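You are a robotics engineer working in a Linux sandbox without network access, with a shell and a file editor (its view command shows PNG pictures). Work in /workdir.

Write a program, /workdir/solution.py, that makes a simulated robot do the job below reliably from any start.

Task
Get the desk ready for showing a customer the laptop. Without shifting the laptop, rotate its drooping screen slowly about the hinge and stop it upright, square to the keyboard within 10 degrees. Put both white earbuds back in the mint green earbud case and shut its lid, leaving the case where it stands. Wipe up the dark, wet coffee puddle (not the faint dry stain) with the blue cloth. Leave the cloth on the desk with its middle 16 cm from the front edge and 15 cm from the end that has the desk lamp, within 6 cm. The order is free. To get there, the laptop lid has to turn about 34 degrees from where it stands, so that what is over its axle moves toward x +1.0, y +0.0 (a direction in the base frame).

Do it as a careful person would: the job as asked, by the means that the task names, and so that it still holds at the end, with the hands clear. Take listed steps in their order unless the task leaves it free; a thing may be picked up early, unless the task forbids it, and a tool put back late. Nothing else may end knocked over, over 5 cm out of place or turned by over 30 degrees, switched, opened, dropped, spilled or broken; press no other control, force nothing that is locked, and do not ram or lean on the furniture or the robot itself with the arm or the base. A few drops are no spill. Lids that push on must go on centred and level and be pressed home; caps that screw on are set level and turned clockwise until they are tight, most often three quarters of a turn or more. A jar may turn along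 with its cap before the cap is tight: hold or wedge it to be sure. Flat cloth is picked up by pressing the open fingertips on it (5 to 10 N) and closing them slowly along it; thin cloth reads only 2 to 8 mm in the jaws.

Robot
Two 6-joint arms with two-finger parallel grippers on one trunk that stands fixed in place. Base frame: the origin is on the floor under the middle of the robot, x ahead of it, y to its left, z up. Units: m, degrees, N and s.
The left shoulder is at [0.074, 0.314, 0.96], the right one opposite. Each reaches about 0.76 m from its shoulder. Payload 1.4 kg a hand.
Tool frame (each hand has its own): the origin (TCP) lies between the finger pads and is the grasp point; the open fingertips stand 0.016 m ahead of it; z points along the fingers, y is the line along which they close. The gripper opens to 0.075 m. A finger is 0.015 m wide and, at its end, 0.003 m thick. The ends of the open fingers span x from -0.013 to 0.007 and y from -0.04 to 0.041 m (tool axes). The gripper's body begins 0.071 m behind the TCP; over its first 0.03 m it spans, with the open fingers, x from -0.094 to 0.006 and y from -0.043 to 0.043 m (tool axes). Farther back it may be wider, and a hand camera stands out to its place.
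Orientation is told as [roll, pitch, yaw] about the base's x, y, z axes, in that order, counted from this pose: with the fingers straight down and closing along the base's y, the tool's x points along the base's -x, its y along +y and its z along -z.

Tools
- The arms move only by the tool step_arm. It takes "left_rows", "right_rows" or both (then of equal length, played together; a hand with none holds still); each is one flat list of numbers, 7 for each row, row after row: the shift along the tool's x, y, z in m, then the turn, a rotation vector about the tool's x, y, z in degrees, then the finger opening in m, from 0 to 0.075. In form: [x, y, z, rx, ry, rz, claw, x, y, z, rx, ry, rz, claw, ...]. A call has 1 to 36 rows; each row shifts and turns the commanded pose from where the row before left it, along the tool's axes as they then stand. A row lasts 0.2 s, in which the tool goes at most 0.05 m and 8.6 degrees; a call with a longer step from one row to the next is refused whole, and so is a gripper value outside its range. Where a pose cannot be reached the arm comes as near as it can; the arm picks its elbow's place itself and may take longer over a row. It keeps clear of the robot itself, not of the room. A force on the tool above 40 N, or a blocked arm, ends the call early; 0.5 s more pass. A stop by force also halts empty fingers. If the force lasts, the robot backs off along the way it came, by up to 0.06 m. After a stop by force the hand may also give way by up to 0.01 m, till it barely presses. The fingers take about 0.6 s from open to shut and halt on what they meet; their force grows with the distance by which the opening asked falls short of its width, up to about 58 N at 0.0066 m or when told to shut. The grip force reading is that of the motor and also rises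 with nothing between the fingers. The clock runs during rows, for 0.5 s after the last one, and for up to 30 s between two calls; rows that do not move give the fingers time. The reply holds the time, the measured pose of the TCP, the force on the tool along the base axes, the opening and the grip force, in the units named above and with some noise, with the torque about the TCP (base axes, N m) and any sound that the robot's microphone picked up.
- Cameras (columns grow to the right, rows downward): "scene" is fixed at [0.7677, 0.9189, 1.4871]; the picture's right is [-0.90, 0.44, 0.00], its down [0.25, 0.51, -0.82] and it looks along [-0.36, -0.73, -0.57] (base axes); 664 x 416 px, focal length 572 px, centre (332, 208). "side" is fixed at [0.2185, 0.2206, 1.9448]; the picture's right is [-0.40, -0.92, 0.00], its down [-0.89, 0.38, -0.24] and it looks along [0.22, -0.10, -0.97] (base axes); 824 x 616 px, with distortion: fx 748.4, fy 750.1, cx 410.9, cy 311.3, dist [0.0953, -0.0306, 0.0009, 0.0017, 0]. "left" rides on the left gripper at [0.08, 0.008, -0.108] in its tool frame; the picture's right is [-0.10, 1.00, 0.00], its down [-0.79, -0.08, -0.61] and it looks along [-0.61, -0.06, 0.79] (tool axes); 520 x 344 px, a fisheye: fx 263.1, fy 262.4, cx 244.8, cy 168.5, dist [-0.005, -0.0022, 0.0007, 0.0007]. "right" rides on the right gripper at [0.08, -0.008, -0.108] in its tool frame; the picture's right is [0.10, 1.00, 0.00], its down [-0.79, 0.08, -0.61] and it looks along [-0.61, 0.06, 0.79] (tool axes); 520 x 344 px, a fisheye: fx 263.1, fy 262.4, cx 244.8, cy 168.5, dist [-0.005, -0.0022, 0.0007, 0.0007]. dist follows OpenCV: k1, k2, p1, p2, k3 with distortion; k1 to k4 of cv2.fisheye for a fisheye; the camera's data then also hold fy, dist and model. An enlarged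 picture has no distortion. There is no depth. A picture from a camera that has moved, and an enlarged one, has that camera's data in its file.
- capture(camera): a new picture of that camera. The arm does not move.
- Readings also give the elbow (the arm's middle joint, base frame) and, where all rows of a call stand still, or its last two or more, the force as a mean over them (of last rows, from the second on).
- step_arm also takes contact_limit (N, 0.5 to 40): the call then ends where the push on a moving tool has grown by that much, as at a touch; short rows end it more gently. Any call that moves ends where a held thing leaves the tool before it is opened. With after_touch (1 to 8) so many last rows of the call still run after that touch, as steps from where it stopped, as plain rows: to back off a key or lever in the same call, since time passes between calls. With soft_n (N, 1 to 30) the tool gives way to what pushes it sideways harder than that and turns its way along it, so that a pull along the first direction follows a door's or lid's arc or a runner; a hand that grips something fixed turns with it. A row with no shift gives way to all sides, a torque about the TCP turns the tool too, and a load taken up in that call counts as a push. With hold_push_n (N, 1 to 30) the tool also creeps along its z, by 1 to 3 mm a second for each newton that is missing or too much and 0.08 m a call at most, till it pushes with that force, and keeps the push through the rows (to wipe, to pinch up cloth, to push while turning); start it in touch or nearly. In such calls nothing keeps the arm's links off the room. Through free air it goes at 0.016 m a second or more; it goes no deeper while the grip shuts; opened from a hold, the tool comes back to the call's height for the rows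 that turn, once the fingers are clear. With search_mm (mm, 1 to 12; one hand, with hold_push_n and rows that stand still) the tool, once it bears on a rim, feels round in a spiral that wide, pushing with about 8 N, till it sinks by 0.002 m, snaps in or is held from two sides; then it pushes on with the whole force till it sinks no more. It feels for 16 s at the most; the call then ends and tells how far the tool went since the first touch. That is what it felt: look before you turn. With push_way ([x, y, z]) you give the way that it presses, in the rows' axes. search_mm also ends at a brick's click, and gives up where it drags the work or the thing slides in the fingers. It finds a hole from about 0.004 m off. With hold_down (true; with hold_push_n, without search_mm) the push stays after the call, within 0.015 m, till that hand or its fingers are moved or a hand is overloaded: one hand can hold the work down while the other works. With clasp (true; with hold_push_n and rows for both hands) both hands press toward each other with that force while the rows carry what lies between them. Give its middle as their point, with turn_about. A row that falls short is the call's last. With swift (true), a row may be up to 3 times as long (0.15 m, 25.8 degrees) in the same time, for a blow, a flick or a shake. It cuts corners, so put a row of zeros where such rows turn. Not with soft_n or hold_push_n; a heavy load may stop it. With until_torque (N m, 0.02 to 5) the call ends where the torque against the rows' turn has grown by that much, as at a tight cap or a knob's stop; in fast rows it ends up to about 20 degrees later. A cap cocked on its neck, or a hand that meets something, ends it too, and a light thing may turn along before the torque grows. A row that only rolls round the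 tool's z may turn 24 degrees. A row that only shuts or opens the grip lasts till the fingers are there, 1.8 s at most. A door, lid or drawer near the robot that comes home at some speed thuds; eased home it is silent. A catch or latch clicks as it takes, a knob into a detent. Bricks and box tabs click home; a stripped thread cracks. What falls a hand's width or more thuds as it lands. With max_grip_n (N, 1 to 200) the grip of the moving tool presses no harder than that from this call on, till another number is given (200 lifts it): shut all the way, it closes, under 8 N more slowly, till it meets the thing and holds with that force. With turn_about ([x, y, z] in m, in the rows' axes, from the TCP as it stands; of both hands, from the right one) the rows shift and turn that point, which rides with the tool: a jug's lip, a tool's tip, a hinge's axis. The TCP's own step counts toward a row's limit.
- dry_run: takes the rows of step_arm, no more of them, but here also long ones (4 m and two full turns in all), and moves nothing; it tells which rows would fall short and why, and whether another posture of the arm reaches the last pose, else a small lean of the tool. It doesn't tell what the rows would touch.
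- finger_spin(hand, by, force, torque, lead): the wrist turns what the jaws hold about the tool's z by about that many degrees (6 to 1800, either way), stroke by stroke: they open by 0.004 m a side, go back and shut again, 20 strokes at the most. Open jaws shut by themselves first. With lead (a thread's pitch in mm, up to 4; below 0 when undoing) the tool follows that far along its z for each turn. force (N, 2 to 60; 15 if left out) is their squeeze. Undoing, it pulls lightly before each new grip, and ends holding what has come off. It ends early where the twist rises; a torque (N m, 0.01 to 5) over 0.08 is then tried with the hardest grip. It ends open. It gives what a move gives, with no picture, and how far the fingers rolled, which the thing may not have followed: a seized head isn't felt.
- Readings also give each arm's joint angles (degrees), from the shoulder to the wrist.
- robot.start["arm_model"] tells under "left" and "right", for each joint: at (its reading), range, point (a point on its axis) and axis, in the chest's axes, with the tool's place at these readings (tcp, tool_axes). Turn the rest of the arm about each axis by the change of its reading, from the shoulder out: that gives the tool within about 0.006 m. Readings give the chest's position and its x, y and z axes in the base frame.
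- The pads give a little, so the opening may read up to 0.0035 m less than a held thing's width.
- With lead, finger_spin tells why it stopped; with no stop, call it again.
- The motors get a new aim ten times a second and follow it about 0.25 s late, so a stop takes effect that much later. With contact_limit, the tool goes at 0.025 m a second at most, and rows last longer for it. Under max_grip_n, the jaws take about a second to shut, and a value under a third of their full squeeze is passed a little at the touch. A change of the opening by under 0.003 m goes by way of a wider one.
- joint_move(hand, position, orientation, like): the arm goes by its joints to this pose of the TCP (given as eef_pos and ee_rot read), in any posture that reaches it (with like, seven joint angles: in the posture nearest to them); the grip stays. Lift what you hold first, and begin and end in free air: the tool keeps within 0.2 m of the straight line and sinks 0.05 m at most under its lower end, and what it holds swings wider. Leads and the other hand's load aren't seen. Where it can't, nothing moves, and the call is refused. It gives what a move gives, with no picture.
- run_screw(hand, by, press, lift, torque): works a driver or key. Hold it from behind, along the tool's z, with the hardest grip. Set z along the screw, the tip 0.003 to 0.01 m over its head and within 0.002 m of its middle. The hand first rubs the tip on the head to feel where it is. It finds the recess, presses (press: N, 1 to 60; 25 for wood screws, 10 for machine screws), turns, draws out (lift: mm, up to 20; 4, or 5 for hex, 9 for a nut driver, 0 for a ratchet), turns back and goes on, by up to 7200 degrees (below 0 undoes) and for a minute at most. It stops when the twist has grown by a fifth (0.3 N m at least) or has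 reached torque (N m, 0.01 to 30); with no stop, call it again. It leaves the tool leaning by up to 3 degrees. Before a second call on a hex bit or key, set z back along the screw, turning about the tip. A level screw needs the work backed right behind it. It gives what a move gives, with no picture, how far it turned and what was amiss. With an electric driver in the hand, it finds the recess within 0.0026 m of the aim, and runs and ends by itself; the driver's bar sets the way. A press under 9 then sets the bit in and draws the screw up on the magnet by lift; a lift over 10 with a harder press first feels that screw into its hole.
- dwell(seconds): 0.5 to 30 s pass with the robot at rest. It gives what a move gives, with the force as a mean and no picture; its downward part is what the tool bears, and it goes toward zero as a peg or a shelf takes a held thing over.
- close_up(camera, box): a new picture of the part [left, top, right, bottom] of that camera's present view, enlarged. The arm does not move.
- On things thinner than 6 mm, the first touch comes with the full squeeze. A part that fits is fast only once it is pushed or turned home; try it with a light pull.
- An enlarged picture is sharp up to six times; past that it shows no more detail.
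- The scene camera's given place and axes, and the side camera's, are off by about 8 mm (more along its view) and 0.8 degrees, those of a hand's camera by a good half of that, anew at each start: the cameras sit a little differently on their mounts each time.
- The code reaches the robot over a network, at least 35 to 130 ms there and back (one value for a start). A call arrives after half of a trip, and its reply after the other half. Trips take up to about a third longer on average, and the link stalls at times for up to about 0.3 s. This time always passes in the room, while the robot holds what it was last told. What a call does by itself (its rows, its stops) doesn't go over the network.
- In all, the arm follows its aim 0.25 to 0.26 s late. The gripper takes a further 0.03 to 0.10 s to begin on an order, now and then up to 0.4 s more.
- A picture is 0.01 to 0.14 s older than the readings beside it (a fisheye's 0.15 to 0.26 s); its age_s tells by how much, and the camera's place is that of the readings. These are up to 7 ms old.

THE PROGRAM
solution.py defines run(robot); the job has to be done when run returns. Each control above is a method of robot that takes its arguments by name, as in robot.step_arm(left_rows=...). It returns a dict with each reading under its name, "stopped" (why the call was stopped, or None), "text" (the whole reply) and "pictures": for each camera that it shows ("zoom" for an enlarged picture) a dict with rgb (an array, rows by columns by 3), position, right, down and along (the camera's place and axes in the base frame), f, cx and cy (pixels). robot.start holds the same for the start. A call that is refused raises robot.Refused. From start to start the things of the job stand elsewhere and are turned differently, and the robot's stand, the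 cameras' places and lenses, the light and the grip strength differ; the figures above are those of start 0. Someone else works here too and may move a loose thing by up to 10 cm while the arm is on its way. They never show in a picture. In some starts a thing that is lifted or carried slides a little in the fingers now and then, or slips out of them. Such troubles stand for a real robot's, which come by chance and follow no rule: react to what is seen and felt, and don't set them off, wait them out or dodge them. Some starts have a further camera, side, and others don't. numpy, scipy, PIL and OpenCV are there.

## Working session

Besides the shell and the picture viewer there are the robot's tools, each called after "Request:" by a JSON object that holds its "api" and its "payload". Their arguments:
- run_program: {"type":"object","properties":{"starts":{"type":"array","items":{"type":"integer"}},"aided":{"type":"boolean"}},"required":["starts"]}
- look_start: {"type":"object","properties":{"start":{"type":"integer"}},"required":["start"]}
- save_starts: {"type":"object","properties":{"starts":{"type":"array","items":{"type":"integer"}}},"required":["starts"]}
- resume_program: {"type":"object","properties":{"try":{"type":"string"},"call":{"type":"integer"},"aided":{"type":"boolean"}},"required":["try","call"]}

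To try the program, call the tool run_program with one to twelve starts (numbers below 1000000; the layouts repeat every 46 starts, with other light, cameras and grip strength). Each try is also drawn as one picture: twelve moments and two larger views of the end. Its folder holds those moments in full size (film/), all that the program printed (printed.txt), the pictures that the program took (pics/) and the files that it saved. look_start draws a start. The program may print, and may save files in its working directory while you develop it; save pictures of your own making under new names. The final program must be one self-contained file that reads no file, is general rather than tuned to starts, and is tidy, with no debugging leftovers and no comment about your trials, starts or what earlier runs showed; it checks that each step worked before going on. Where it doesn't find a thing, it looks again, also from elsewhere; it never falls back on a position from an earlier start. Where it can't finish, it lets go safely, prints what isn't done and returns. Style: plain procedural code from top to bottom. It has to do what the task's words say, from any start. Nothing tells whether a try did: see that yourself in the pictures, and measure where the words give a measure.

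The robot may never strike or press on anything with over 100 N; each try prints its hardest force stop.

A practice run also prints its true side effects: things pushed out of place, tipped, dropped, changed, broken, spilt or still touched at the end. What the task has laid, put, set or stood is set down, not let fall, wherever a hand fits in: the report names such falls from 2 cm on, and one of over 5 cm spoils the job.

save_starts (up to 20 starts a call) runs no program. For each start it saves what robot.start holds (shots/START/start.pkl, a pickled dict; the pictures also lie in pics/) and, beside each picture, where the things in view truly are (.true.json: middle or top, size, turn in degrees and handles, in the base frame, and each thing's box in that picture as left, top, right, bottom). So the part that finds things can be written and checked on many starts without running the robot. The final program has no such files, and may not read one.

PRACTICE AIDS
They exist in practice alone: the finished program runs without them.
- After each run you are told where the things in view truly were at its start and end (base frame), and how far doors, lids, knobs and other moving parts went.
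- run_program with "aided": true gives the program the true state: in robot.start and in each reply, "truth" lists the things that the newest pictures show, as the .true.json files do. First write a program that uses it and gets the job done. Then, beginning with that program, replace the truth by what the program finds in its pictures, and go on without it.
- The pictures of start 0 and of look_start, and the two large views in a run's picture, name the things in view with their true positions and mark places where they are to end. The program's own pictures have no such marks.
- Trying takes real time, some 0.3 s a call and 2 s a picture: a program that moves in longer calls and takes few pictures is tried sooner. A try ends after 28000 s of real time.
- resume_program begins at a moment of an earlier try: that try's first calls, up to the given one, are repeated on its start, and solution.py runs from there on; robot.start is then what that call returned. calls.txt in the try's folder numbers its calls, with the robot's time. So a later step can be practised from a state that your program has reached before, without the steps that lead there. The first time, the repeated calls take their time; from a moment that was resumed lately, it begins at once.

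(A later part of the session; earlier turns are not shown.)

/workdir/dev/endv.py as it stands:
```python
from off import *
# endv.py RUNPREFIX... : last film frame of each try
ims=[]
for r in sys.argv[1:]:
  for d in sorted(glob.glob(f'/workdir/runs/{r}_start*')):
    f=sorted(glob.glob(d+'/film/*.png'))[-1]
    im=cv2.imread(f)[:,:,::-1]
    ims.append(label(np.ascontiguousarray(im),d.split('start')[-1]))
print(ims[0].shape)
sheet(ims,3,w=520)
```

Request:
{"api": "run_program", "payload": {"starts": [13806,13811,13809,13814,13818,13820,13834,13805,13812,13807]}}

```text
start 13806: the program ran to its end; ended at 731 s after 309 calls; force stops 0; side effects: none; picture: runs/035_start13806/film.png
truly, at the start (base frame, m): laptop lid middle [0.555, 0.4, 0.844], turned to 55.9 degrees (shut 0.0, open 115.0); white earbud middle [0.371, -0.024, 0.755], turned -9.0 degrees; mint earbud case top [0.508, -0.059, 0.752], turned 104.0 degrees; white earbud middle [0.634, 0.065, 0.755], turned 107.0 degrees; mint earbud case lid middle [0.465, -0.07, 0.785], turned to 110.5 degrees (shut 0.0, open 125.0); folded blue wiping cloth middle [0.74, -0.035, 0.753], its own corners [[0.653, 0.029, 0.751], [0.653, 0.022, 0.753], [0.657, 0.024, 0.754], [0.661, 0.027, 0.756]], 27% lying open; desk front corner top [0.5, -0.1, 0.75], turned -90.0 degrees; laptop control key middle [0.502, 0.512, 0.765], slid to -0.0 (shut 0.0, open 0.001); laptop fn key middle [0.502, 0.495, 0.765], slid to -0.0 (shut 0.0, open 0.001); laptop sys key middle [0.502, 0.478, 0.765], slid to -0.0 (shut 0.0, open 0.001); laptop alt key middle [0.502, 0.462, 0.765], slid to -0.0 (shut 0.0, open 0.001); laptop shift key middle [0.519, 0.504, 0.765], slid to -0.0 (shut 0.0, open 0.001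); laptop z key middle [0.519, 0.478, 0.765], slid to -0.0 (shut 0.0, open 0.001); laptop x key middle [0.519, 0.462, 0.765], slid to -0.0 (shut 0.0, open 0.001); laptop caps key middle [0.537, 0.508, 0.765], slid to -0.0 (shut 0.0, open 0.001); laptop c key middle [0.519, 0.446, 0.765], slid to -0.0 (shut 0.0, open 0.001)
truly, at the end (base frame, m): laptop lid middle [0.605, 0.4, 0.859], turned to 89.2 degrees (shut 0.0, open 115.0); white earbud middle [0.498, -0.048, 0.758], turned -5.0 degrees; mint earbud case top [0.508, -0.048, 0.752], turned 94.0 degrees; white earbud middle [0.518, -0.052, 0.758], turned 158.0 degrees; mint earbud case lid middle [0.51, -0.048, 0.773], turned to -0.0 degrees (shut 0.0, open 125.0); folded blue wiping cloth middle [0.481, -0.222, 0.764], its own corners [[0.547, -0.2, 0.755], [0.573, -0.15, 0.751], [0.434, -0.219, 0.769], [0.435, -0.221, 0.779]], 19% lying open; desk front corner top [0.5, -0.1, 0.75], turned -90.0 degrees; laptop control key middle [0.502, 0.512, 0.765], slid to -0.0 (shut 0.0, open 0.001); laptop fn key middle [0.502, 0.495, 0.765], slid to -0.0 (shut 0.0, open 0.001); laptop sys key middle [0.502, 0.478, 0.765], slid to -0.0 (shut 0.0, open 0.001); laptop alt key middle [0.502, 0.462, 0.765], slid to -0.0 (shut 0.0, open 0.001)
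truly, parts that move: laptop lid turns from 0 (shut) to 115 (open) degrees: 55.9 at the start, 55.9 to 89.2 on the way, 89.2 at the end; mint earbud case lid turns from 0 (shut) to 125 (open) degrees: 110.5 at the start, 0 to 110.6 on the way, -0 at the end; laptop control key slides from 0 (shut) to 1 (open) mm: -0 at the start, -0 to -0 on the way, -0 at the end; laptop fn key slides from 0 (shut) to 1 (open) mm: -0 at the start, -0 to -0 on the way, -0 at the end; laptop sys key slides from 0 (shut) to 1 (open) mm: -0 at the start, -0 to -0 on the way, -0 at the end; laptop alt key slides from 0 (shut) to 1 (open) mm: -0 at the start, -0 to -0 on the way, -0 at the end; laptop shift key slides from 0 (shut) to 1 (open) mm: -0 at the start, -0 to -0 on the way, -0 at the end; laptop z key slides from 0 (shut) to 1 (open) mm: -0 at the start, -0 to -0 on the way, -0 at the end

start 13811: the program ran to its end; ended at 417 s after 192 calls; force stops 0; side effects: none; picture: runs/035_start13811/film.png
truly, at the start (base frame, m): laptop lid middle [0.455, 0.4, 0.844], turned to 55.9 degrees (shut 0.0, open 115.0); white earbud middle [0.327, -0.056, 0.755], turned -136.0 degrees; mint earbud case top [0.476, -0.095, 0.752], turned -24.0 degrees; white earbud middle [0.489, 0.081, 0.755], turned 149.0 degrees; mint earbud case lid middle [0.494, -0.054, 0.785], turned to 110.5 degrees (shut 0.0, open 125.0); folded blue wiping cloth middle [0.64, -0.035, 0.753], its own corners [[0.553, 0.029, 0.751], [0.553, 0.022, 0.753], [0.557, 0.024, 0.754], [0.561, 0.027, 0.756]], 27% lying open; desk front corner top [0.4, -0.1, 0.75], turned -90.0 degrees; laptop control key middle [0.402, 0.512, 0.765], slid to -0.0 (shut 0.0, open 0.001); laptop fn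 key middle [0.402, 0.495, 0.765], slid to -0.0 (shut 0.0, open 0.001); laptop sys key middle [0.402, 0.478, 0.765], slid to -0.0 (shut 0.0, open 0.001); laptop shift key middle [0.419, 0.504, 0.765], slid to -0.0 (shut 0.0, open 0.001); laptop alt key middle [0.402, 0.462, 0.765], slid to -0.0 (shut 0.0, open 0.001); laptop z key middle [0.419, 0.478, 0.765], slid to -0.0 (shut 0.0, open 0.001); laptop caps key middle [0.437, 0.508, 0.765], slid to -0.0 (shut 0.0, open 0.001); laptop x key middle [0.419, 0.462, 0.765], slid to -0.0 (shut 0.0, open 0.001); laptop a key middle [0.437, 0.486, 0.765], slid to -0.0 (shut 0.0, open 0.001)
truly, at the end (base frame, m): laptop lid middle [0.509, 0.4, 0.859], turned to 91.6 degrees (shut 0.0, open 115.0); white earbud middle [0.477, -0.102, 0.758], turned 146.0 degrees; mint earbud case top [0.474, -0.098, 0.752], turned -27.0 degrees; white earbud middle [0.463, -0.097, 0.758], turned 137.0 degrees; mint earbud case lid middle [0.474, -0.099, 0.773], turned to -0.0 degrees (shut 0.0, open 125.0); folded blue wiping cloth middle [0.391, -0.213, 0.764], its own corners [[0.39, -0.15, 0.755], [0.376, -0.204, 0.77], [0.459, -0.165, 0.764], [0.455, -0.193, 0.765]], 15% lying open; desk front corner top [0.4, -0.1, 0.75], turned -90.0 degrees; laptop control key middle [0.402, 0.512, 0.765], slid to -0.0 (shut 0.0, open 0.001); laptop fn key middle [0.402, 0.495, 0.765], slid to -0.0 (shut 0.0, open 0.001); laptop sys key middle [0.402, 0.478, 0.765], slid to -0.0 (shut 0.0, open 0.001); laptop alt key middle [0.402, 0.462, 0.765], slid to -0.0 (shut 0.0, open 0.001); laptop shift key middle [0.419, 0.504, 0.765], slid to -0.0 (shut 0.0, open 0.001); laptop z key middle [0.419, 0.478, 0.765], slid to -0.0 (shut 0.0, open 0.001);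 laptop x key middle [0.42, 0.462, 0.765], slid to -0.0 (shut 0.0, open 0.001); laptop space key middle [0.402, 0.412, 0.765], slid to -0.0 (shut 0.0, open 0.001); laptop c key middle [0.42, 0.446, 0.765], slid to -0.0 (shut 0.0, open 0.001)
truly, parts that move: laptop lid turns from 0 (shut) to 115 (open) degrees: 55.9 at the start, 55.9 to 91.6 on the way, 91.6 at the end; mint earbud case lid turns from 0 (shut) to 125 (open) degrees: 110.5 at the start, 0 to 110.9 on the way, -0 at the end; laptop control key slides from 0 (shut) to 1 (open) mm: -0 at the start, -0 to -0 on the way, -0 at the end; laptop fn key slides from 0 (shut) to 1 (open) mm: -0 at the start, -0 to -0 on the way, -0 at the end; laptop sys key slides from 0 (shut) to 1 (open) mm: -0 at the start, -0 to -0 on the way, -0 at the end; laptop shift key slides from 0 (shut) to 1 (open) mm: -0 at the start, -0 to -0 on the way, -0 at the end; laptop alt key slides from 0 (shut) to 1 (open) mm: -0 at the start, -0 to -0 on the way, -0 at the end; laptop z key slides from 0 (shut) to 1 (open) mm: -0 at the start, -0 to -0 on the way, -0 at the end

start 13809: the program ran to its end; ended at 329 s after 152 calls; force stops 0; side effects: none; picture: runs/035_start13809/film.png
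truly, at the start (base frame, m): laptop lid middle [0.505, 0.4, 0.844], turned to 55.9 degrees (shut 0.0, open 115.0); white earbud middle [0.401, -0.01, 0.755], turned 163.0 degrees; mint earbud case top [0.439, -0.123, 0.752], turned -172.0 degrees; white earbud middle [0.444, 0.061, 0.755], turned 37.0 degrees; mint earbud case lid middle [0.445, -0.167, 0.785], turned to 110.5 degrees (shut 0.0, open 125.0); folded blue wiping cloth middle [0.69, -0.035, 0.753], its own corners [[0.603, 0.029, 0.751], [0.603, 0.022, 0.753], [0.607, 0.024, 0.754], [0.611, 0.027, 0.756]], 27% lying open; desk front corner top [0.45, -0.1, 0.75], turned -90.0 degrees; laptop control key middle [0.452, 0.512, 0.765], slid to -0.0 (shut 0.0, open 0.001); laptop fn key middle [0.452, 0.495, 0.765], slid to -0.0 (shut 0.0, open 0.001); laptop sys key middle [0.452, 0.478, 0.765], slid to -0.0 (shut 0.0, open 0.001); laptop shift key middle [0.469, 0.504, 0.765], slid to -0.0 (shut 0.0, open 0.001); laptop alt key middle [0.452, 0.462, 0.765], slid to -0.0 (shut 0.0, open 0.001); laptop z key middle [0.469, 0.478, 0.765], slid to -0.0 (shut 0.0, open 0.001); laptop caps key middle [0.487, 0.508, 0.765], slid to -0.0 (shut 0.0, open 0.001); mint earbud case middle [0.439, -0.119, 0.757], turned -172.0 degrees; laptop x key middle [0.469, 0.462, 0.765], slid to -0.0 (shut 0.0, open 0.001)
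truly, at the end (base frame, m): laptop lid middle [0.556, 0.4, 0.859], turned to 89.7 degrees (shut 0.0, open 115.0); white earbud middle [0.44, -0.118, 0.758], turned 150.0 degrees; mint earbud case top [0.439, -0.122, 0.752], turned -172.0 degrees; white earbud middle [0.446, -0.127, 0.758], turned -37.0 degrees; mint earbud case lid middle [0.439, -0.12, 0.773], turned to 0.0 degrees (shut 0.0, open 125.0); folded blue wiping cloth middle [0.492, -0.23, 0.766], its own corners [[0.456, -0.266, 0.751], [0.466, -0.267, 0.754], [0.467, -0.264, 0.756], [0.469, -0.193, 0.753]], 12% lying open; desk front corner top [0.45, -0.1, 0.75], turned -90.0 degrees; laptop control key middle [0.452, 0.512, 0.765], slid to -0.0 (shut 0.0, open 0.001); laptop fn key middle [0.452, 0.495, 0.765], slid to -0.0 (shut 0.0, open 0.001); laptop sys key middle [0.452, 0.478, 0.765], slid to -0.0 (shut 0.0, open 0.001); laptop alt key middle [0.452, 0.462, 0.765], slid to -0.0 (shut 0.0, open 0.001); laptop shift key middle [0.469, 0.504, 0.765], slid to -0.0 (shut 0.0, open 0.001); laptop z key middle [0.469, 0.478, 0.765], slid to -0.0 (shut 0.0, open 0.001); laptop x key middle [0.47, 0.462, 0.765], slid to -0.0 (shut 0.0, open 0.001); laptop space key middle [0.452, 0.412, 0.765], slid to -0.0 (shut 0.0, open 0.001); laptop c key middle [0.47, 0.446, 0.765], slid to -0.0 (shut 0.0, open 0.001)
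truly, parts that move: laptop lid turns from 0 (shut) to 115 (open) degrees: 55.9 at the start, 55.9 to 89.7 on the way, 89.7 at the end; mint earbud case lid turns from 0 (shut) to 125 (open) degrees: 110.5 at the start, 0 to 110.6 on the way, 0 at the end; laptop control key slides from 0 (shut) to 1 (open) mm: -0 at the start, -0 to -0 on the way, -0 at the end; laptop fn key slides from 0 (shut) to 1 (open) mm: -0 at the start, -0 to -0 on the way, -0 at the end; laptop sys key slides from 0 (shut) to 1 (open) mm: -0 at the start, -0 to -0 on the way, -0 at the end; laptop shift key slides from 0 (shut) to 1 (open) mm: -0 at the start, -0 to -0 on the way, -0 at the end; laptop alt key slides from 0 (shut) to 1 (open) mm: -0 at the start, -0 to -0 on the way, -0 at the end; laptop z key slides from 0 (shut) to 1 (open) mm: -0 at the start, -0 to -0 on the way, -0 at the end

start 13814: the program ran to its end; ended at 363 s after 169 calls; force stops 0; side effects: none; picture: runs/035_start13814/film.png
truly, at the start (base frame, m): laptop lid middle [0.505, 0.4, 0.844], turned to 55.9 degrees (shut 0.0, open 115.0); white earbud middle [0.443, 0.042, 0.755], turned 35.0 degrees; mint earbud case top [0.437, -0.124, 0.752], turned -135.0 degrees; white earbud middle [0.51, 0.136, 0.755], turned -41.0 degrees; mint earbud case lid middle [0.469, -0.156, 0.785], turned to 110.5 degrees (shut 0.0, open 125.0); folded blue wiping cloth middle [0.69, -0.035, 0.753], its own corners [[0.603, 0.029, 0.751], [0.603, 0.022, 0.753], [0.607, 0.024, 0.754], [0.611, 0.027, 0.756]], 27% lying open; desk front corner top [0.45, -0.1, 0.75], turned -90.0 degrees; laptop control key middle [0.452, 0.512, 0.765], slid to -0.0 (shut 0.0, open 0.001); laptop fn key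 middle [0.452, 0.495, 0.765], slid to -0.0 (shut 0.0, open 0.001); laptop sys key middle [0.452, 0.478, 0.765], slid to -0.0 (shut 0.0, open 0.001); laptop shift key middle [0.469, 0.504, 0.765], slid to -0.0 (shut 0.0, open 0.001); laptop alt key middle [0.452, 0.462, 0.765], slid to -0.0 (shut 0.0, open 0.001); mint earbud case middle [0.434, -0.121, 0.757], turned -135.0 degrees; laptop z key middle [0.469, 0.478, 0.765], slid to -0.0 (shut 0.0, open 0.001); laptop caps key middle [0.487, 0.508, 0.765], slid to -0.0 (shut 0.0, open 0.001); laptop x key middle [0.469, 0.462, 0.765], slid to -0.0 (shut 0.0, open 0.001)
truly, at the end (base frame, m): laptop lid middle [0.559, 0.4, 0.859], turned to 91.5 degrees (shut 0.0, open 115.0); white earbud middle [0.435, -0.131, 0.758], turned 42.0 degrees; mint earbud case top [0.436, -0.123, 0.752], turned -134.0 degrees; white earbud middle [0.446, -0.119, 0.758], turned -140.0 degrees; mint earbud case lid middle [0.435, -0.122, 0.773], turned to 0.0 degrees (shut 0.0, open 125.0); folded blue wiping cloth middle [0.464, -0.238, 0.765], its own corners [[0.443, -0.231, 0.752], [0.454, -0.23, 0.756], [0.424, -0.212, 0.751], [0.447, -0.153, 0.751]], 13% lying open; desk front corner top [0.45, -0.1, 0.75], turned -90.0 degrees; laptop control key middle [0.452, 0.512, 0.765], slid to -0.0 (shut 0.0, open 0.001); laptop fn key middle [0.452, 0.495, 0.765], slid to -0.0 (shut 0.0, open 0.001); laptop sys key middle [0.452, 0.478, 0.765], slid to -0.0 (shut 0.0, open 0.001); laptop alt key middle [0.452, 0.462, 0.765], slid to -0.0 (shut 0.0, open 0.001); laptop shift key middle [0.469, 0.504, 0.765], slid to -0.0 (shut 0.0, open 0.001); laptop z key middle [0.469, 0.478, 0.765], slid to -0.0 (shut 0.0, open 0.001); laptop x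 key middle [0.47, 0.462, 0.765], slid to -0.0 (shut 0.0, open 0.001); laptop space key middle [0.452, 0.412, 0.765], slid to -0.0 (shut 0.0, open 0.001); laptop c key middle [0.47, 0.446, 0.765], slid to -0.0 (shut 0.0, open 0.001)
truly, parts that move: laptop lid turns from 0 (shut) to 115 (open) degrees: 55.9 at the start, 55.9 to 91.5 on the way, 91.5 at the end; mint earbud case lid turns from 0 (shut) to 125 (open) degrees: 110.5 at the start, 0 to 110.7 on the way, 0 at the end; laptop control key slides from 0 (shut) to 1 (open) mm: -0 at the start, -0 to -0 on the way, -0 at the end; laptop fn key slides from 0 (shut) to 1 (open) mm: -0 at the start, -0 to -0 on the way, -0 at the end; laptop sys key slides from 0 (shut) to 1 (open) mm: -0 at the start, -0 to -0 on the way, -0 at the end; laptop shift key slides from 0 (shut) to 1 (open) mm: -0 at the start, -0 to -0 on the way, -0 at the end; laptop alt key slides from 0 (shut) to 1 (open) mm: -0 at the start, -0 to -0 on the way, -0 at the end; laptop z key slides from 0 (shut) to 1 (open) mm: -0 at the start, -0 to -0 on the way, -0 at the end

start 13818: the program ran to its end; ended at 413 s after 182 calls; force stops 0; side effects: none; picture: runs/035_start13818/film.png
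truly, at the start (base frame, m): laptop lid middle [0.555, 0.45, 0.844], turned to 55.9 degrees (shut 0.0, open 115.0); white earbud middle [0.411, 0.074, 0.755], turned -89.0 degrees; mint earbud case top [0.529, -0.104, 0.752], turned -117.0 degrees; white earbud middle [0.621, 0.152, 0.755], turned 179.0 degrees; mint earbud case lid middle [0.569, -0.124, 0.785], turned to 110.5 degrees (shut 0.0, open 125.0); folded blue wiping cloth middle [0.74, 0.015, 0.753], its own corners [[0.653, 0.079, 0.751], [0.653, 0.072, 0.753], [0.657, 0.074, 0.754], [0.661, 0.077, 0.756]], 27% lying open; desk front corner top [0.5, -0.05, 0.75], turned -90.0 degrees; laptop control key middle [0.502, 0.562, 0.765], slid to -0.0 (shut 0.0, open 0.001); laptop fn key middle [0.502, 0.545, 0.765], slid to -0.0 (shut 0.0, open 0.001); laptop sys key middle [0.502, 0.528, 0.765], slid to -0.0 (shut 0.0, open 0.001); laptop alt key middle [0.502, 0.512, 0.765], slid to -0.0 (shut 0.0, open 0.001); laptop shift key middle [0.519, 0.554, 0.765], slid to -0.0 (shut 0.0, open 0.001); mint earbud case middle [0.526, -0.102, 0.757], turned -117.0 degrees; laptop z key middle [0.519, 0.528, 0.765], slid to -0.0 (shut 0.0, open 0.001); earbud case ring middle [0.492, -0.081, 0.752], turned to -0.0 degrees (shut 0.0, open 100.0); laptop x key middle [0.519, 0.512, 0.765], slid to -0.0 (shut 0.0, open 0.001)
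truly, at the end (base frame, m): laptop lid middle [0.607, 0.45, 0.859], turned to 90.3 degrees (shut 0.0, open 115.0); white earbud middle [0.525, -0.094, 0.758], turned -48.0 degrees; mint earbud case top [0.527, -0.099, 0.752], turned -115.0 degrees; white earbud middle [0.536, -0.105, 0.758], turned 117.0 degrees; mint earbud case lid middle [0.526, -0.099, 0.773], turned to -0.0 degrees (shut 0.0, open 125.0); folded blue wiping cloth middle [0.514, -0.162, 0.766], its own corners [[0.471, -0.134, 0.759], [0.467, -0.141, 0.762], [0.469, -0.139, 0.763], [0.475, -0.136, 0.761]], 12% lying open; desk front corner top [0.5, -0.05, 0.75], turned -90.0 degrees; laptop control key middle [0.502, 0.562, 0.765], slid to -0.0 (shut 0.0, open 0.001); laptop fn key middle [0.502, 0.545, 0.765], slid to -0.0 (shut 0.0, open 0.001); laptop sys key middle [0.502, 0.528, 0.765], slid to -0.0 (shut 0.0, open 0.001); laptop alt key middle [0.502, 0.512, 0.765], slid to -0.0 (shut 0.0, open 0.001)
truly, parts that move: laptop lid turns from 0 (shut) to 115 (open) degrees: 55.9 at the start, 55.9 to 90.3 on the way, 90.3 at the end; mint earbud case lid turns from 0 (shut) to 125 (open) degrees: 110.5 at the start, 0 to 111.5 on the way, -0 at the end; laptop control key slides from 0 (shut) to 1 (open) mm: -0 at the start, -0 to -0 on the way, -0 at the end; laptop fn key slides from 0 (shut) to 1 (open) mm: -0 at the start, -0 to -0 on the way, -0 at the end; laptop sys key slides from 0 (shut) to 1 (open) mm: -0 at the start, -0 to -0 on the way, -0 at the end; laptop alt key slides from 0 (shut) to 1 (open) mm: -0 at the start, -0 to -0 on the way, -0 at the end; laptop shift key slides from 0 (shut) to 1 (open) mm: -0 at the start, -0 to -0 on the way, -0 at the end; laptop z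 key slides from 0 (shut) to 1 (open) mm: -0 at the start, -0 to -0 on the way, -0 at the end

start 13820: the program ran to its end; ended at 364 s after 167 calls; force stops 0; side effects: none; picture: runs/035_start13820/film.png
truly, at the start (base frame, m): laptop lid middle [0.505, 0.45, 0.844], turned to 55.9 degrees (shut 0.0, open 115.0); white earbud middle [0.397, 0.02, 0.755], turned -172.0 degrees; mint earbud case top [0.431, -0.081, 0.752], turned -130.0 degrees; white earbud middle [0.45, 0.049, 0.755], turned -160.0 degrees; mint earbud case lid middle [0.465, -0.109, 0.785], turned to 110.5 degrees (shut 0.0, open 125.0); folded blue wiping cloth middle [0.69, 0.015, 0.753], its own corners [[0.603, 0.079, 0.751], [0.603, 0.072, 0.753], [0.607, 0.074, 0.754], [0.611, 0.077, 0.756]], 27% lying open; desk front corner top [0.45, -0.05, 0.75], turned -90.0 degrees; laptop control key middle [0.452, 0.562, 0.765], slid to -0.0 (shut 0.0, open 0.001); laptop fn key middle [0.452, 0.545, 0.765], slid to -0.0 (shut 0.0, open 0.001); laptop sys key middle [0.452, 0.528, 0.765], slid to -0.0 (shut 0.0, open 0.001); laptop alt key middle [0.452, 0.512, 0.765], slid to -0.0 (shut 0.0, open 0.001); laptop shift key middle [0.469, 0.554, 0.765], slid to -0.0 (shut 0.0, open 0.001); laptop z key middle [0.469, 0.528, 0.765], slid to -0.0 (shut 0.0, open 0.001); laptop x key middle [0.469, 0.512, 0.765], slid to -0.0 (shut 0.0, open 0.001); laptop space key middle [0.452, 0.462, 0.765], slid to -0.0 (shut 0.0, open 0.001); laptop c key middle [0.469, 0.496, 0.765], slid to -0.0 (shut 0.0, open 0.001)
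truly, at the end (base frame, m): laptop lid middle [0.556, 0.45, 0.859], turned to 89.8 degrees (shut 0.0, open 115.0); white earbud middle [0.425, -0.086, 0.758], turned 175.0 degrees; mint earbud case top [0.43, -0.081, 0.752], turned -130.0 degrees; white earbud middle [0.441, -0.078, 0.758], turned -126.0 degrees; mint earbud case lid middle [0.429, -0.08, 0.773], turned to 0.0 degrees (shut 0.0, open 125.0); folded blue wiping cloth middle [0.461, -0.17, 0.764], its own corners [[0.433, -0.153, 0.754], [0.434, -0.11, 0.751], [0.442, -0.107, 0.751], [0.452, -0.101, 0.755]], 13% lying open; desk front corner top [0.45, -0.05, 0.75], turned -90.0 degrees; laptop control key middle [0.452, 0.562, 0.765], slid to -0.0 (shut 0.0, open 0.001); laptop fn key middle [0.452, 0.545, 0.765], slid to -0.0 (shut 0.0, open 0.001); laptop sys key middle [0.452, 0.528, 0.765], slid to -0.0 (shut 0.0, open 0.001); laptop alt key middle [0.452, 0.512, 0.765], slid to -0.0 (shut 0.0, open 0.001); laptop space key middle [0.452, 0.462, 0.765], slid to -0.0 (shut 0.0, open 0.001); laptop shift key middle [0.469, 0.554, 0.765], slid to -0.0 (shut 0.0, open 0.001); laptop z key middle [0.469, 0.528, 0.765], slid to -0.0 (shut 0.0, open 0.001); laptop x key middle [0.47, 0.512, 0.765], slid to -0.0 (shut 0.0, open 0.001); laptop c key middle [0.47, 0.496, 0.765], slid to -0.0 (shut 0.0, open 0.001)
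truly, parts that move: laptop lid turns from 0 (shut) to 115 (open) degrees: 55.9 at the start, 55.9 to 89.8 on the way, 89.8 at the end; mint earbud case lid turns from 0 (shut) to 125 (open) degrees: 110.5 at the start, 0 to 111.1 on the way, 0 at the end; laptop control key slides from 0 (shut) to 1 (open) mm: -0 at the start, -0 to -0 on the way, -0 at the end; laptop fn key slides from 0 (shut) to 1 (open) mm: -0 at the start, -0 to -0 on the way, -0 at the end; laptop sys key slides from 0 (shut) to 1 (open) mm: -0 at the start, -0 to -0 on the way, -0 at the end; laptop alt key slides from 0 (shut) to 1 (open) mm: -0 at the start, -0 to -0 on the way, -0 at the end; laptop shift key slides from 0 (shut) to 1 (open) mm: -0 at the start, -0 to -0 on the way, -0 at the end; laptop z key slides from 0 (shut) to 1 (open) mm: -0 at the start, -0 to -0 on the way, -0 at the end

start 13834: the program ran to its end; ended at 577 s after 262 calls; force stops 0; side effects: none; picture: runs/035_start13834/film.png
truly, at the start (base frame, m): laptop lid middle [0.555, 0.4, 0.844], turned to 55.9 degrees (shut 0.0, open 115.0); white earbud middle [0.493, 0.065, 0.755], turned -139.0 degrees; mint earbud case top [0.536, -0.133, 0.752], turned -121.0 degrees; white earbud middle [0.622, 0.111, 0.755], turned 49.0 degrees; mint earbud case lid middle [0.574, -0.156, 0.785], turned to 110.5 degrees (shut 0.0, open 125.0); folded blue wiping cloth middle [0.74, -0.035, 0.753], its own corners [[0.653, 0.029, 0.751], [0.653, 0.022, 0.753], [0.657, 0.024, 0.754], [0.661, 0.027, 0.756]], 27% lying open; desk front corner top [0.5, -0.1, 0.75], turned -90.0 degrees; laptop control key middle [0.502, 0.512, 0.765], slid to -0.0 (shut 0.0, open 0.001); laptop fn key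 middle [0.502, 0.495, 0.765], slid to -0.0 (shut 0.0, open 0.001); laptop sys key middle [0.502, 0.478, 0.765], slid to -0.0 (shut 0.0, open 0.001); laptop alt key middle [0.502, 0.462, 0.765], slid to -0.0 (shut 0.0, open 0.001); laptop shift key middle [0.519, 0.504, 0.765], slid to -0.0 (shut 0.0, open 0.001); mint earbud case middle [0.533, -0.131, 0.757], turned -121.0 degrees; earbud case ring middle [0.501, -0.108, 0.752], turned to -0.0 degrees (shut 0.0, open 100.0); laptop z key middle [0.519, 0.478, 0.765], slid to -0.0 (shut 0.0, open 0.001); laptop x key middle [0.519, 0.462, 0.765], slid to -0.0 (shut 0.0, open 0.001)
truly, at the end (base frame, m): laptop lid middle [0.607, 0.4, 0.859], turned to 90.3 degrees (shut 0.0, open 115.0); white earbud middle [0.529, -0.133, 0.758], turned -66.0 degrees; mint earbud case top [0.534, -0.138, 0.752], turned -117.0 degrees; white earbud middle [0.533, -0.146, 0.758], turned 92.0 degrees; mint earbud case lid middle [0.533, -0.137, 0.773], turned to 0.0 degrees (shut 0.0, open 125.0); folded blue wiping cloth middle [0.513, -0.225, 0.764], its own corners [[0.463, -0.172, 0.756], [0.464, -0.178, 0.765], [0.466, -0.175, 0.766], [0.472, -0.168, 0.765]], 13% lying open; desk front corner top [0.5, -0.1, 0.75], turned -90.0 degrees
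truly, parts that move: laptop lid turns from 0 (shut) to 115 (open) degrees: 55.9 at the start, 55.9 to 90.3 on the way, 90.3 at the end; mint earbud case lid turns from 0 (shut) to 125 (open) degrees: 110.5 at the start, 0 to 110.9 on the way, 0 at the end; laptop control key slides from 0 (shut) to 1 (open) mm: -0 at the start, -0 to -0 on the way, -0 at the end; laptop fn key slides from 0 (shut) to 1 (open) mm: -0 at the start, -0 to -0 on the way, -0 at the end; laptop sys key slides from 0 (shut) to 1 (open) mm: -0 at the start, -0 to -0 on the way, -0 at the end; laptop alt key slides from 0 (shut) to 1 (open) mm: -0 at the start, -0 to -0 on the way, -0 at the end; laptop shift key slides from 0 (shut) to 1 (open) mm: -0 at the start, -0 to -0 on the way, -0 at the end; earbud case ring turns from 0 (shut) to 100 (open) degrees: -0 at the start, -0 to 44.1 on the way, -0 at the end

start 13805: the program ran to its end; ended at 584 s after 277 calls; force stops 0; side effects: none; picture: runs/035_start13805/film.png
truly, at the start (base frame, m): laptop lid middle [0.555, 0.35, 0.844], turned to 55.9 degrees (shut 0.0, open 115.0); white earbud middle [0.452, -0.133, 0.755], turned -31.0 degrees; mint earbud case top [0.515, -0.215, 0.752], turned 123.0 degrees; white earbud middle [0.615, 0.022, 0.755], turned -98.0 degrees; mint earbud case lid middle [0.477, -0.239, 0.785], turned to 110.5 degrees (shut 0.0, open 125.0); folded blue wiping cloth middle [0.74, -0.085, 0.753], its own corners [[0.653, -0.021, 0.751], [0.653, -0.028, 0.753], [0.657, -0.026, 0.754], [0.661, -0.023, 0.756]], 27% lying open; desk front corner top [0.5, -0.15, 0.75], turned -90.0 degrees; mint earbud case middle [0.518, -0.213, 0.757], turned 123.0 degrees; laptop control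 key middle [0.502, 0.462, 0.765], slid to -0.0 (shut 0.0, open 0.001); laptop fn key middle [0.502, 0.445, 0.765], slid to -0.0 (shut 0.0, open 0.001); laptop sys key middle [0.502, 0.428, 0.765], slid to -0.0 (shut 0.0, open 0.001); laptop shift key middle [0.519, 0.454, 0.765], slid to -0.0 (shut 0.0, open 0.001); laptop alt key middle [0.502, 0.412, 0.765], slid to -0.0 (shut 0.0, open 0.001); earbud case ring middle [0.554, -0.195, 0.752], turned to -0.0 degrees (shut 0.0, open 100.0); laptop z key middle [0.519, 0.428, 0.765], slid to -0.0 (shut 0.0, open 0.001); laptop caps key middle [0.537, 0.458, 0.765], slid to -0.0 (shut 0.0, open 0.001)
truly, at the end (base frame, m): laptop lid middle [0.606, 0.35, 0.859], turned to 89.4 degrees (shut 0.0, open 115.0); white earbud middle [0.498, -0.211, 0.758], turned -17.0 degrees; mint earbud case top [0.507, -0.211, 0.752], turned 128.0 degrees; white earbud middle [0.512, -0.215, 0.758], turned 174.0 degrees; mint earbud case lid middle [0.508, -0.21, 0.773], turned to -0.0 degrees (shut 0.0, open 125.0); folded blue wiping cloth middle [0.538, -0.323, 0.761], its own corners [[0.424, -0.299, 0.751], [0.482, -0.316, 0.756], [0.512, -0.385, 0.751], [0.521, -0.4, 0.751]], 22% lying open; desk front corner top [0.5, -0.15, 0.75], turned -90.0 degrees; laptop control key middle [0.502, 0.462, 0.765], slid to -0.0 (shut 0.0, open 0.001)
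truly, parts that move: laptop lid turns from 0 (shut) to 115 (open) degrees: 55.9 at the start, 55.9 to 89.4 on the way, 89.4 at the end; mint earbud case lid turns from 0 (shut) to 125 (open) degrees: 110.5 at the start, -0 to 110.6 on the way, -0 at the end; laptop control key slides from 0 (shut) to 1 (open) mm: -0 at the start, -0 to -0 on the way, -0 at the end; laptop fn key slides from 0 (shut) to 1 (open) mm: -0 at the start, -0 to -0 on the way, -0 at the end; laptop sys key slides from 0 (shut) to 1 (open) mm: -0 at the start, -0 to -0 on the way, -0 at the end; laptop shift key slides from 0 (shut) to 1 (open) mm: -0 at the start, -0 to -0 on the way, -0 at the end; laptop alt key slides from 0 (shut) to 1 (open) mm: -0 at the start, -0 to -0 on the way, -0 at the end; earbud case ring turns from 0 (shut) to 100 (open) degrees: -0 at the start, -0 to 0.3 on the way, -0 at the end
Not done: wiping up the puddle and putting the cloth by (0 cm2 of coffee show and the cloth lies 6 cm off its place: the cloth is not in the fingers).

start 13812: the program ran to its end; ended at 373 s after 169 calls; force stops 0; side effects: none; picture: runs/035_start13812/film.png
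truly, at the start (base frame, m): laptop lid middle [0.505, 0.4, 0.844], turned to 55.9 degrees (shut 0.0, open 115.0); white earbud middle [0.375, -0.037, 0.755], turned -131.0 degrees; mint earbud case top [0.462, -0.127, 0.752], turned 77.0 degrees; white earbud middle [0.574, 0.053, 0.755], turned -106.0 degrees; mint earbud case lid middle [0.418, -0.117, 0.785], turned to 110.5 degrees (shut 0.0, open 125.0); folded blue wiping cloth middle [0.69, -0.035, 0.753], its own corners [[0.603, 0.029, 0.751], [0.603, 0.022, 0.753], [0.607, 0.024, 0.754], [0.611, 0.027, 0.756]], 27% lying open; desk front corner top [0.45, -0.1, 0.75], turned -90.0 degrees; laptop control key middle [0.452, 0.512, 0.765], slid to -0.0 (shut 0.0, open 0.001); laptop fn key middle [0.452, 0.495, 0.765], slid to -0.0 (shut 0.0, open 0.001); laptop sys key middle [0.452, 0.478, 0.765], slid to -0.0 (shut 0.0, open 0.001); laptop shift key middle [0.469, 0.504, 0.765], slid to -0.0 (shut 0.0, open 0.001); laptop alt key middle [0.452, 0.462, 0.765], slid to -0.0 (shut 0.0, open 0.001); laptop z key middle [0.469, 0.478, 0.765], slid to -0.0 (shut 0.0, open 0.001); laptop caps key middle [0.487, 0.508, 0.765], slid to -0.0 (shut 0.0, open 0.001); laptop x key middle [0.469, 0.462, 0.765], slid to -0.0 (shut 0.0, open 0.001); laptop a key middle [0.487, 0.486, 0.765], slid to -0.0 (shut 0.0, open 0.001)
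truly, at the end (base frame, m): laptop lid middle [0.561, 0.4, 0.859], turned to 92.4 degrees (shut 0.0, open 115.0); white earbud middle [0.468, -0.134, 0.758], turned 125.0 degrees; mint earbud case top [0.465, -0.129, 0.752], turned 76.0 degrees; white earbud middle [0.463, -0.121, 0.758], turned -69.0 degrees; mint earbud case lid middle [0.467, -0.129, 0.773], turned to 0.0 degrees (shut 0.0, open 125.0); folded blue wiping cloth middle [0.482, -0.216, 0.765], its own corners [[0.413, -0.221, 0.751], [0.408, -0.217, 0.753], [0.412, -0.217, 0.751], [0.427, -0.2, 0.751]], 11% lying open; desk front corner top [0.45, -0.1, 0.75], turned -90.0 degrees; laptop control key middle [0.452, 0.512, 0.765], slid to -0.0 (shut 0.0, open 0.001); laptop fn key middle [0.452, 0.495, 0.765], slid to -0.0 (shut 0.0, open 0.001); laptop sys key middle [0.452, 0.478, 0.765], slid to -0.0 (shut 0.0, open 0.001); laptop alt key middle [0.452, 0.462, 0.765], slid to -0.0 (shut 0.0, open 0.001); laptop shift key middle [0.469, 0.504, 0.765], slid to -0.0 (shut 0.0, open 0.001); laptop z key middle [0.469, 0.478, 0.765], slid to -0.0 (shut 0.0, open 0.001); laptop x key middle [0.47, 0.462, 0.765], slid to -0.0 (shut 0.0, open 0.001); laptop space key middle [0.452, 0.412, 0.765], slid to -0.0 (shut 0.0, open 0.001); laptop c key middle [0.47, 0.446, 0.765], slid to -0.0 (shut 0.0, open 0.001)
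truly, parts that move: laptop lid turns from 0 (shut) to 115 (open) degrees: 55.9 at the start, 55.9 to 92.4 on the way, 92.4 at the end; mint earbud case lid turns from 0 (shut) to 125 (open) degrees: 110.5 at the start, 0 to 110.6 on the way, 0 at the end; laptop control key slides from 0 (shut) to 1 (open) mm: -0 at the start, -0 to -0 on the way, -0 at the end; laptop fn key slides from 0 (shut) to 1 (open) mm: -0 at the start, -0 to -0 on the way, -0 at the end; laptop sys key slides from 0 (shut) to 1 (open) mm: -0 at the start, -0 to -0 on the way, -0 at the end; laptop shift key slides from 0 (shut) to 1 (open) mm: -0 at the start, -0 to -0 on the way, -0 at the end; laptop alt key slides from 0 (shut) to 1 (open) mm: -0 at the start, -0 to -0 on the way, -0 at the end; laptop z key slides from 0 (shut) to 1 (open) mm: -0 at the start, -0 to -0 on the way, -0 at the end

start 13807: the program ran to its end; ended at 344 s after 164 calls; force stops 0; side effects: none; picture: runs/035_start13807/film.png
truly, at the start (base frame, m): laptop lid middle [0.604, -0.039, 0.844], turned to 55.9 degrees (shut 0.0, open 115.0); white earbud middle [0.345, -0.245, 0.755], turned -158.0 degrees; mint earbud case top [0.257, -0.424, 0.752], turned -9.0 degrees; white earbud middle [0.435, -0.269, 0.755], turned -12.0 degrees; mint earbud case lid middle [0.263, -0.379, 0.785], turned to 110.5 degrees (shut 0.0, open 125.0); folded blue wiping cloth middle [0.428, -0.477, 0.753], its own corners [[0.411, -0.37, 0.751], [0.407, -0.375, 0.753], [0.411, -0.377, 0.754], [0.416, -0.377, 0.756]], 27% lying open; desk front corner top [0.212, -0.354, 0.75], turned -135.0 degrees; marker pen middle [0.541, -0.272, 0.759], turned -129.0 degrees; mint earbud case middle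 [0.256, -0.427, 0.757], turned -9.0 degrees; laptop delete key middle [0.547, -0.142, 0.765], slid to -0.0 (shut 0.0, open 0.001); laptop backslash key middle [0.527, -0.116, 0.765], slid to -0.0 (shut 0.0, open 0.001); laptop backspace key middle [0.543, -0.124, 0.765], slid to -0.0 (shut 0.0, open 0.001); earbud case ring middle [0.246, -0.466, 0.752], turned to -0.0 degrees (shut 0.0, open 100.0); laptop function twelve key middle [0.559, -0.13, 0.765], slid to -0.0 (shut 0.0, open 0.001); laptop enter key middle [0.519, -0.099, 0.765], slid to -0.0 (shut 0.0, open 0.001); laptop right arrow key middle [0.485, -0.078, 0.765], slid to -0.0 (shut 0.0, open 0.001)
truly, at the end (base frame, m): laptop lid middle [0.646, -0.08, 0.858], turned to 94.4 degrees (shut 0.0, open 115.0); white earbud middle [0.261, -0.438, 0.758], turned -55.0 degrees; mint earbud case top [0.257, -0.431, 0.752], turned -11.0 degrees; mint earbud case lid middle [0.257, -0.433, 0.773], turned to 0.0 degrees (shut 0.0, open 125.0); folded blue wiping cloth middle [0.158, -0.483, 0.763], its own corners [[0.163, -0.421, 0.751], [0.191, -0.408, 0.751], [0.192, -0.409, 0.753], [0.193, -0.412, 0.757]], 16% lying open; desk front corner top [0.212, -0.354, 0.75], turned -135.0 degrees; kitchen scale tare button middle [0.201, -0.624, 0.769], slid to -0.0 (shut 0.0, open 0.002); earbud case ring middle [0.245, -0.473, 0.752], turned to -0.0 degrees (shut 0.0, open 100.0); mint earbud case middle [0.257, -0.435, 0.757], turned -11.0 degrees; kitchen scale middle [0.297, -0.658, 0.759], turned -142.0 degrees
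truly, parts that move: laptop lid turns from 0 (shut) to 115 (open) degrees: 55.9 at the start, 55.9 to 94.4 on the way, 94.4 at the end; mint earbud case lid turns from 0 (shut) to 125 (open) degrees: 110.5 at the start, 0 to 111.1 on the way, 0 at the end; laptop delete key slides from 0 (shut) to 1 (open) mm: -0 at the start, -0 to -0 on the way, -0 at the end; laptop backslash key slides from 0 (shut) to 1 (open) mm: -0 at the start, -0 to -0 on the way, -0 at the end; laptop backspace key slides from 0 (shut) to 1 (open) mm: -0 at the start, -0 to -0 on the way, -0 at the end; earbud case ring turns from 0 (shut) to 100 (open) degrees: -0 at the start, -0 to 1.3 on the way, -0 at the end; laptop function twelve key slides from 0 (shut) to 1 (open) mm: -0 at the start, -0 to -0 on the way, -0 at the end; laptop enter key slides from 0 (shut) to 1 (open) mm: -0 at the start, -0 to -0 on the way, -0 at the end
```

```bash
cd /workdir && for d in runs/035_*; do echo "== $d $(grep -c 'NO SIDE' $d/log.txt)"; awk '/find_puddle/{n++} n>=2' $d/log.txt | grep -E 'INJECT|pinch_cloth (left|right) w|TROUBLE|find_cloth [a-z]+ \[|drag_cloth (left|right)|spread|lay_cloth (left|right)|wipe (left|right)' | sed -E 's/^[0-9]+ #([0-9]+) /#\1 /; s/find_cloth ([a-z][a-z])[a-z]+ \[ *([0-9-]+)[.0-9]* +([0-9-]+)[.0-9 ]*\] area ([0-9]+) share/\1(\2,\3)A\4 /; s/#[0-9]+ locate_cloth spread /S/; s/#[0-9]+ pinch_cloth (l|r)[a-z]+ w /W/; s/#[0-9]+ drag_cloth.*(\[.*\]).*/drag\1/; s/#[0-9]+ TROUBLE in ([a-z_]+).*: /!\1:/; s/#[0-9]+ INJECT.*/inj/; s/#[0-9]+ wipe.*/wipe/; s/#[0-9]+ lay_cloth.*tip /lay/; s/the cloth is not in the fingers/miss/; s/what the right hand held //' | tr '\n' ' ' | tr -s ' '; echo; done; cd dev; python3 endv.py 035
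```

```text
== runs/035_start13805 0
#32 si(381,325)A237 1.00 S6.3 drag[-59.3 -9. -0. ] #34 si(321,315)A236 1.00 S6.3 inj #37 TROUBLE in pinch_cloth : miss #38 si(323,314)A236 1.00 S6.3 inj #41 TROUBLE in pinch_cloth : miss #42 si(330,300)A236 1.00 S6.3 inj #45 TROUBLE in pinch_cloth : miss #46 si(327,284)A235 1.00 S6.2 #49 TROUBLE in pinch_cloth : miss #50 si(327,304)A236 1.00 S6.3 #53 TROUBLE in pinch_cloth : miss #54 si(327,323)A235 1.00 S6.2 W0.0027 wipe lay[189.6 109.1] #60 si(209,193)A208 1.00 S7.4 W0.0027 lay[189.6 109.1] #64 si(179,96)A186 1.00 S6.0 
== runs/035_start13806 1
#31 sc(387,339)A251 1.00 S6.5 drag[-68.8 -12.7 -0. ] #33 sc(314,324)A250 1.00 S6.5 inj #38 TROUBLE in pinch_cloth : miss #39 sc(306,336)A250 1.00 S6.5 inj W0.0024 wipe wipe wipe wipe lay[148.2 147.8] #53 sc(146,207)A212 1.00 S6.4 W0.0046 lay[148.2 147.8] #59 sc(137,141)A211 1.00 S6.7 W0.008 lay[148.2 147.8] #65 sc(146,145)A190 1.00 S6.4 W0.008 lay[148.2 147.8] #71 sc(132,144)A204 1.00 S6.4 
== runs/035_start13807 0
#30 si(368,356)A233 1.00 S6.2 inj W0.0048 wipe lay[169. 134.8] #34 si(223,161)A86 0.71 #35 sc(199,136)A142 0.85 S4.9 drag[-18.9 25.1 -0. ] #39 si(211,168)A76 0.67 #40 sc(182,133)A125 0.76 S4.6 
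== runs/035_start13809 0
#29 si(372,329)A237 1.00 S6.3 drag[-39.2 -8. -0. ] #31 si(327,317)A237 1.00 S6.3 inj W0.0066 wipe lay[148.3 147.3] #37 si(175,134)A98 1.00 S4.2 
== runs/035_start13811 0
#40 si(382,341)A244 1.00 S6.4 inj W0.0022 wipe wipe lay[148. 150.4] #46 si(144,165)A134 1.00 S4.8 
== runs/035_start13812 1
#28 sc(377,335)A237 1.00 S6.3 drag[-29.5 -5.3 -0. ] #30 sc(343,327)A237 1.00 S6.3 inj !pinch_cloth:slipped out W0.0073 wipe wipe lay[148. 150.6] #38 sc(172,150)A95 1.00 S4.3 
== runs/035_start13814 1
#31 sc(379,334)A242 1.00 S6.3 drag[-29.5 -5.6 -0. ] #33 sc(344,328)A242 1.00 S6.3 inj W0.0064 wipe lay[148.2 127.7] #39 sc(150,131)A116 1.00 S4.5 
== runs/035_start13818 1
#31 sc(386,338)A254 1.00 S6.5 drag[-98. -19.9 -0. ] #33 sc(286,302)A255 1.00 S6.6 inj W0.0046 wipe lay[148.3 127.5] #39 sc(156,109)A94 1.00 S4.1 drag[ 3.8 40.3 -0. ] #43 sc(153,134)A81 1.00 S4.1 
== runs/035_start13820 0
#30 si(382,340)A235 1.00 S6.2 drag[-58.3 -14. -0. ] #32 si(320,314)A234 1.00 S6.2 inj W0.006 wipe lay[149.8 143.7] #38 si(151,157)A99 1.00 S4.3 
== runs/035_start13834 1
#9 sc(363,334)A238 1.00 S6.3 !put_in_case:the case is no longer where it was #44 sc(363,334)A237 1.00 S6.3 drag[-58.8 -11.8 -0. ] #46 sc(301,317)A236 1.00 S6.3 inj #49 TROUBLE in pinch_cloth : miss #50 sc(301,317)A236 1.00 S6.3 inj #53 TROUBLE in pinch_cloth : miss #54 sc(301,317)A233 1.00 S6.2 inj #57 TROUBLE in pinch_cloth : miss #58 sc(301,317)A233 1.00 S6.2 W0.0073 wipe lay[148.1 131.2] #64 sc(138,141)A115 1.00 S4.3 
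(400, 640, 3)
```

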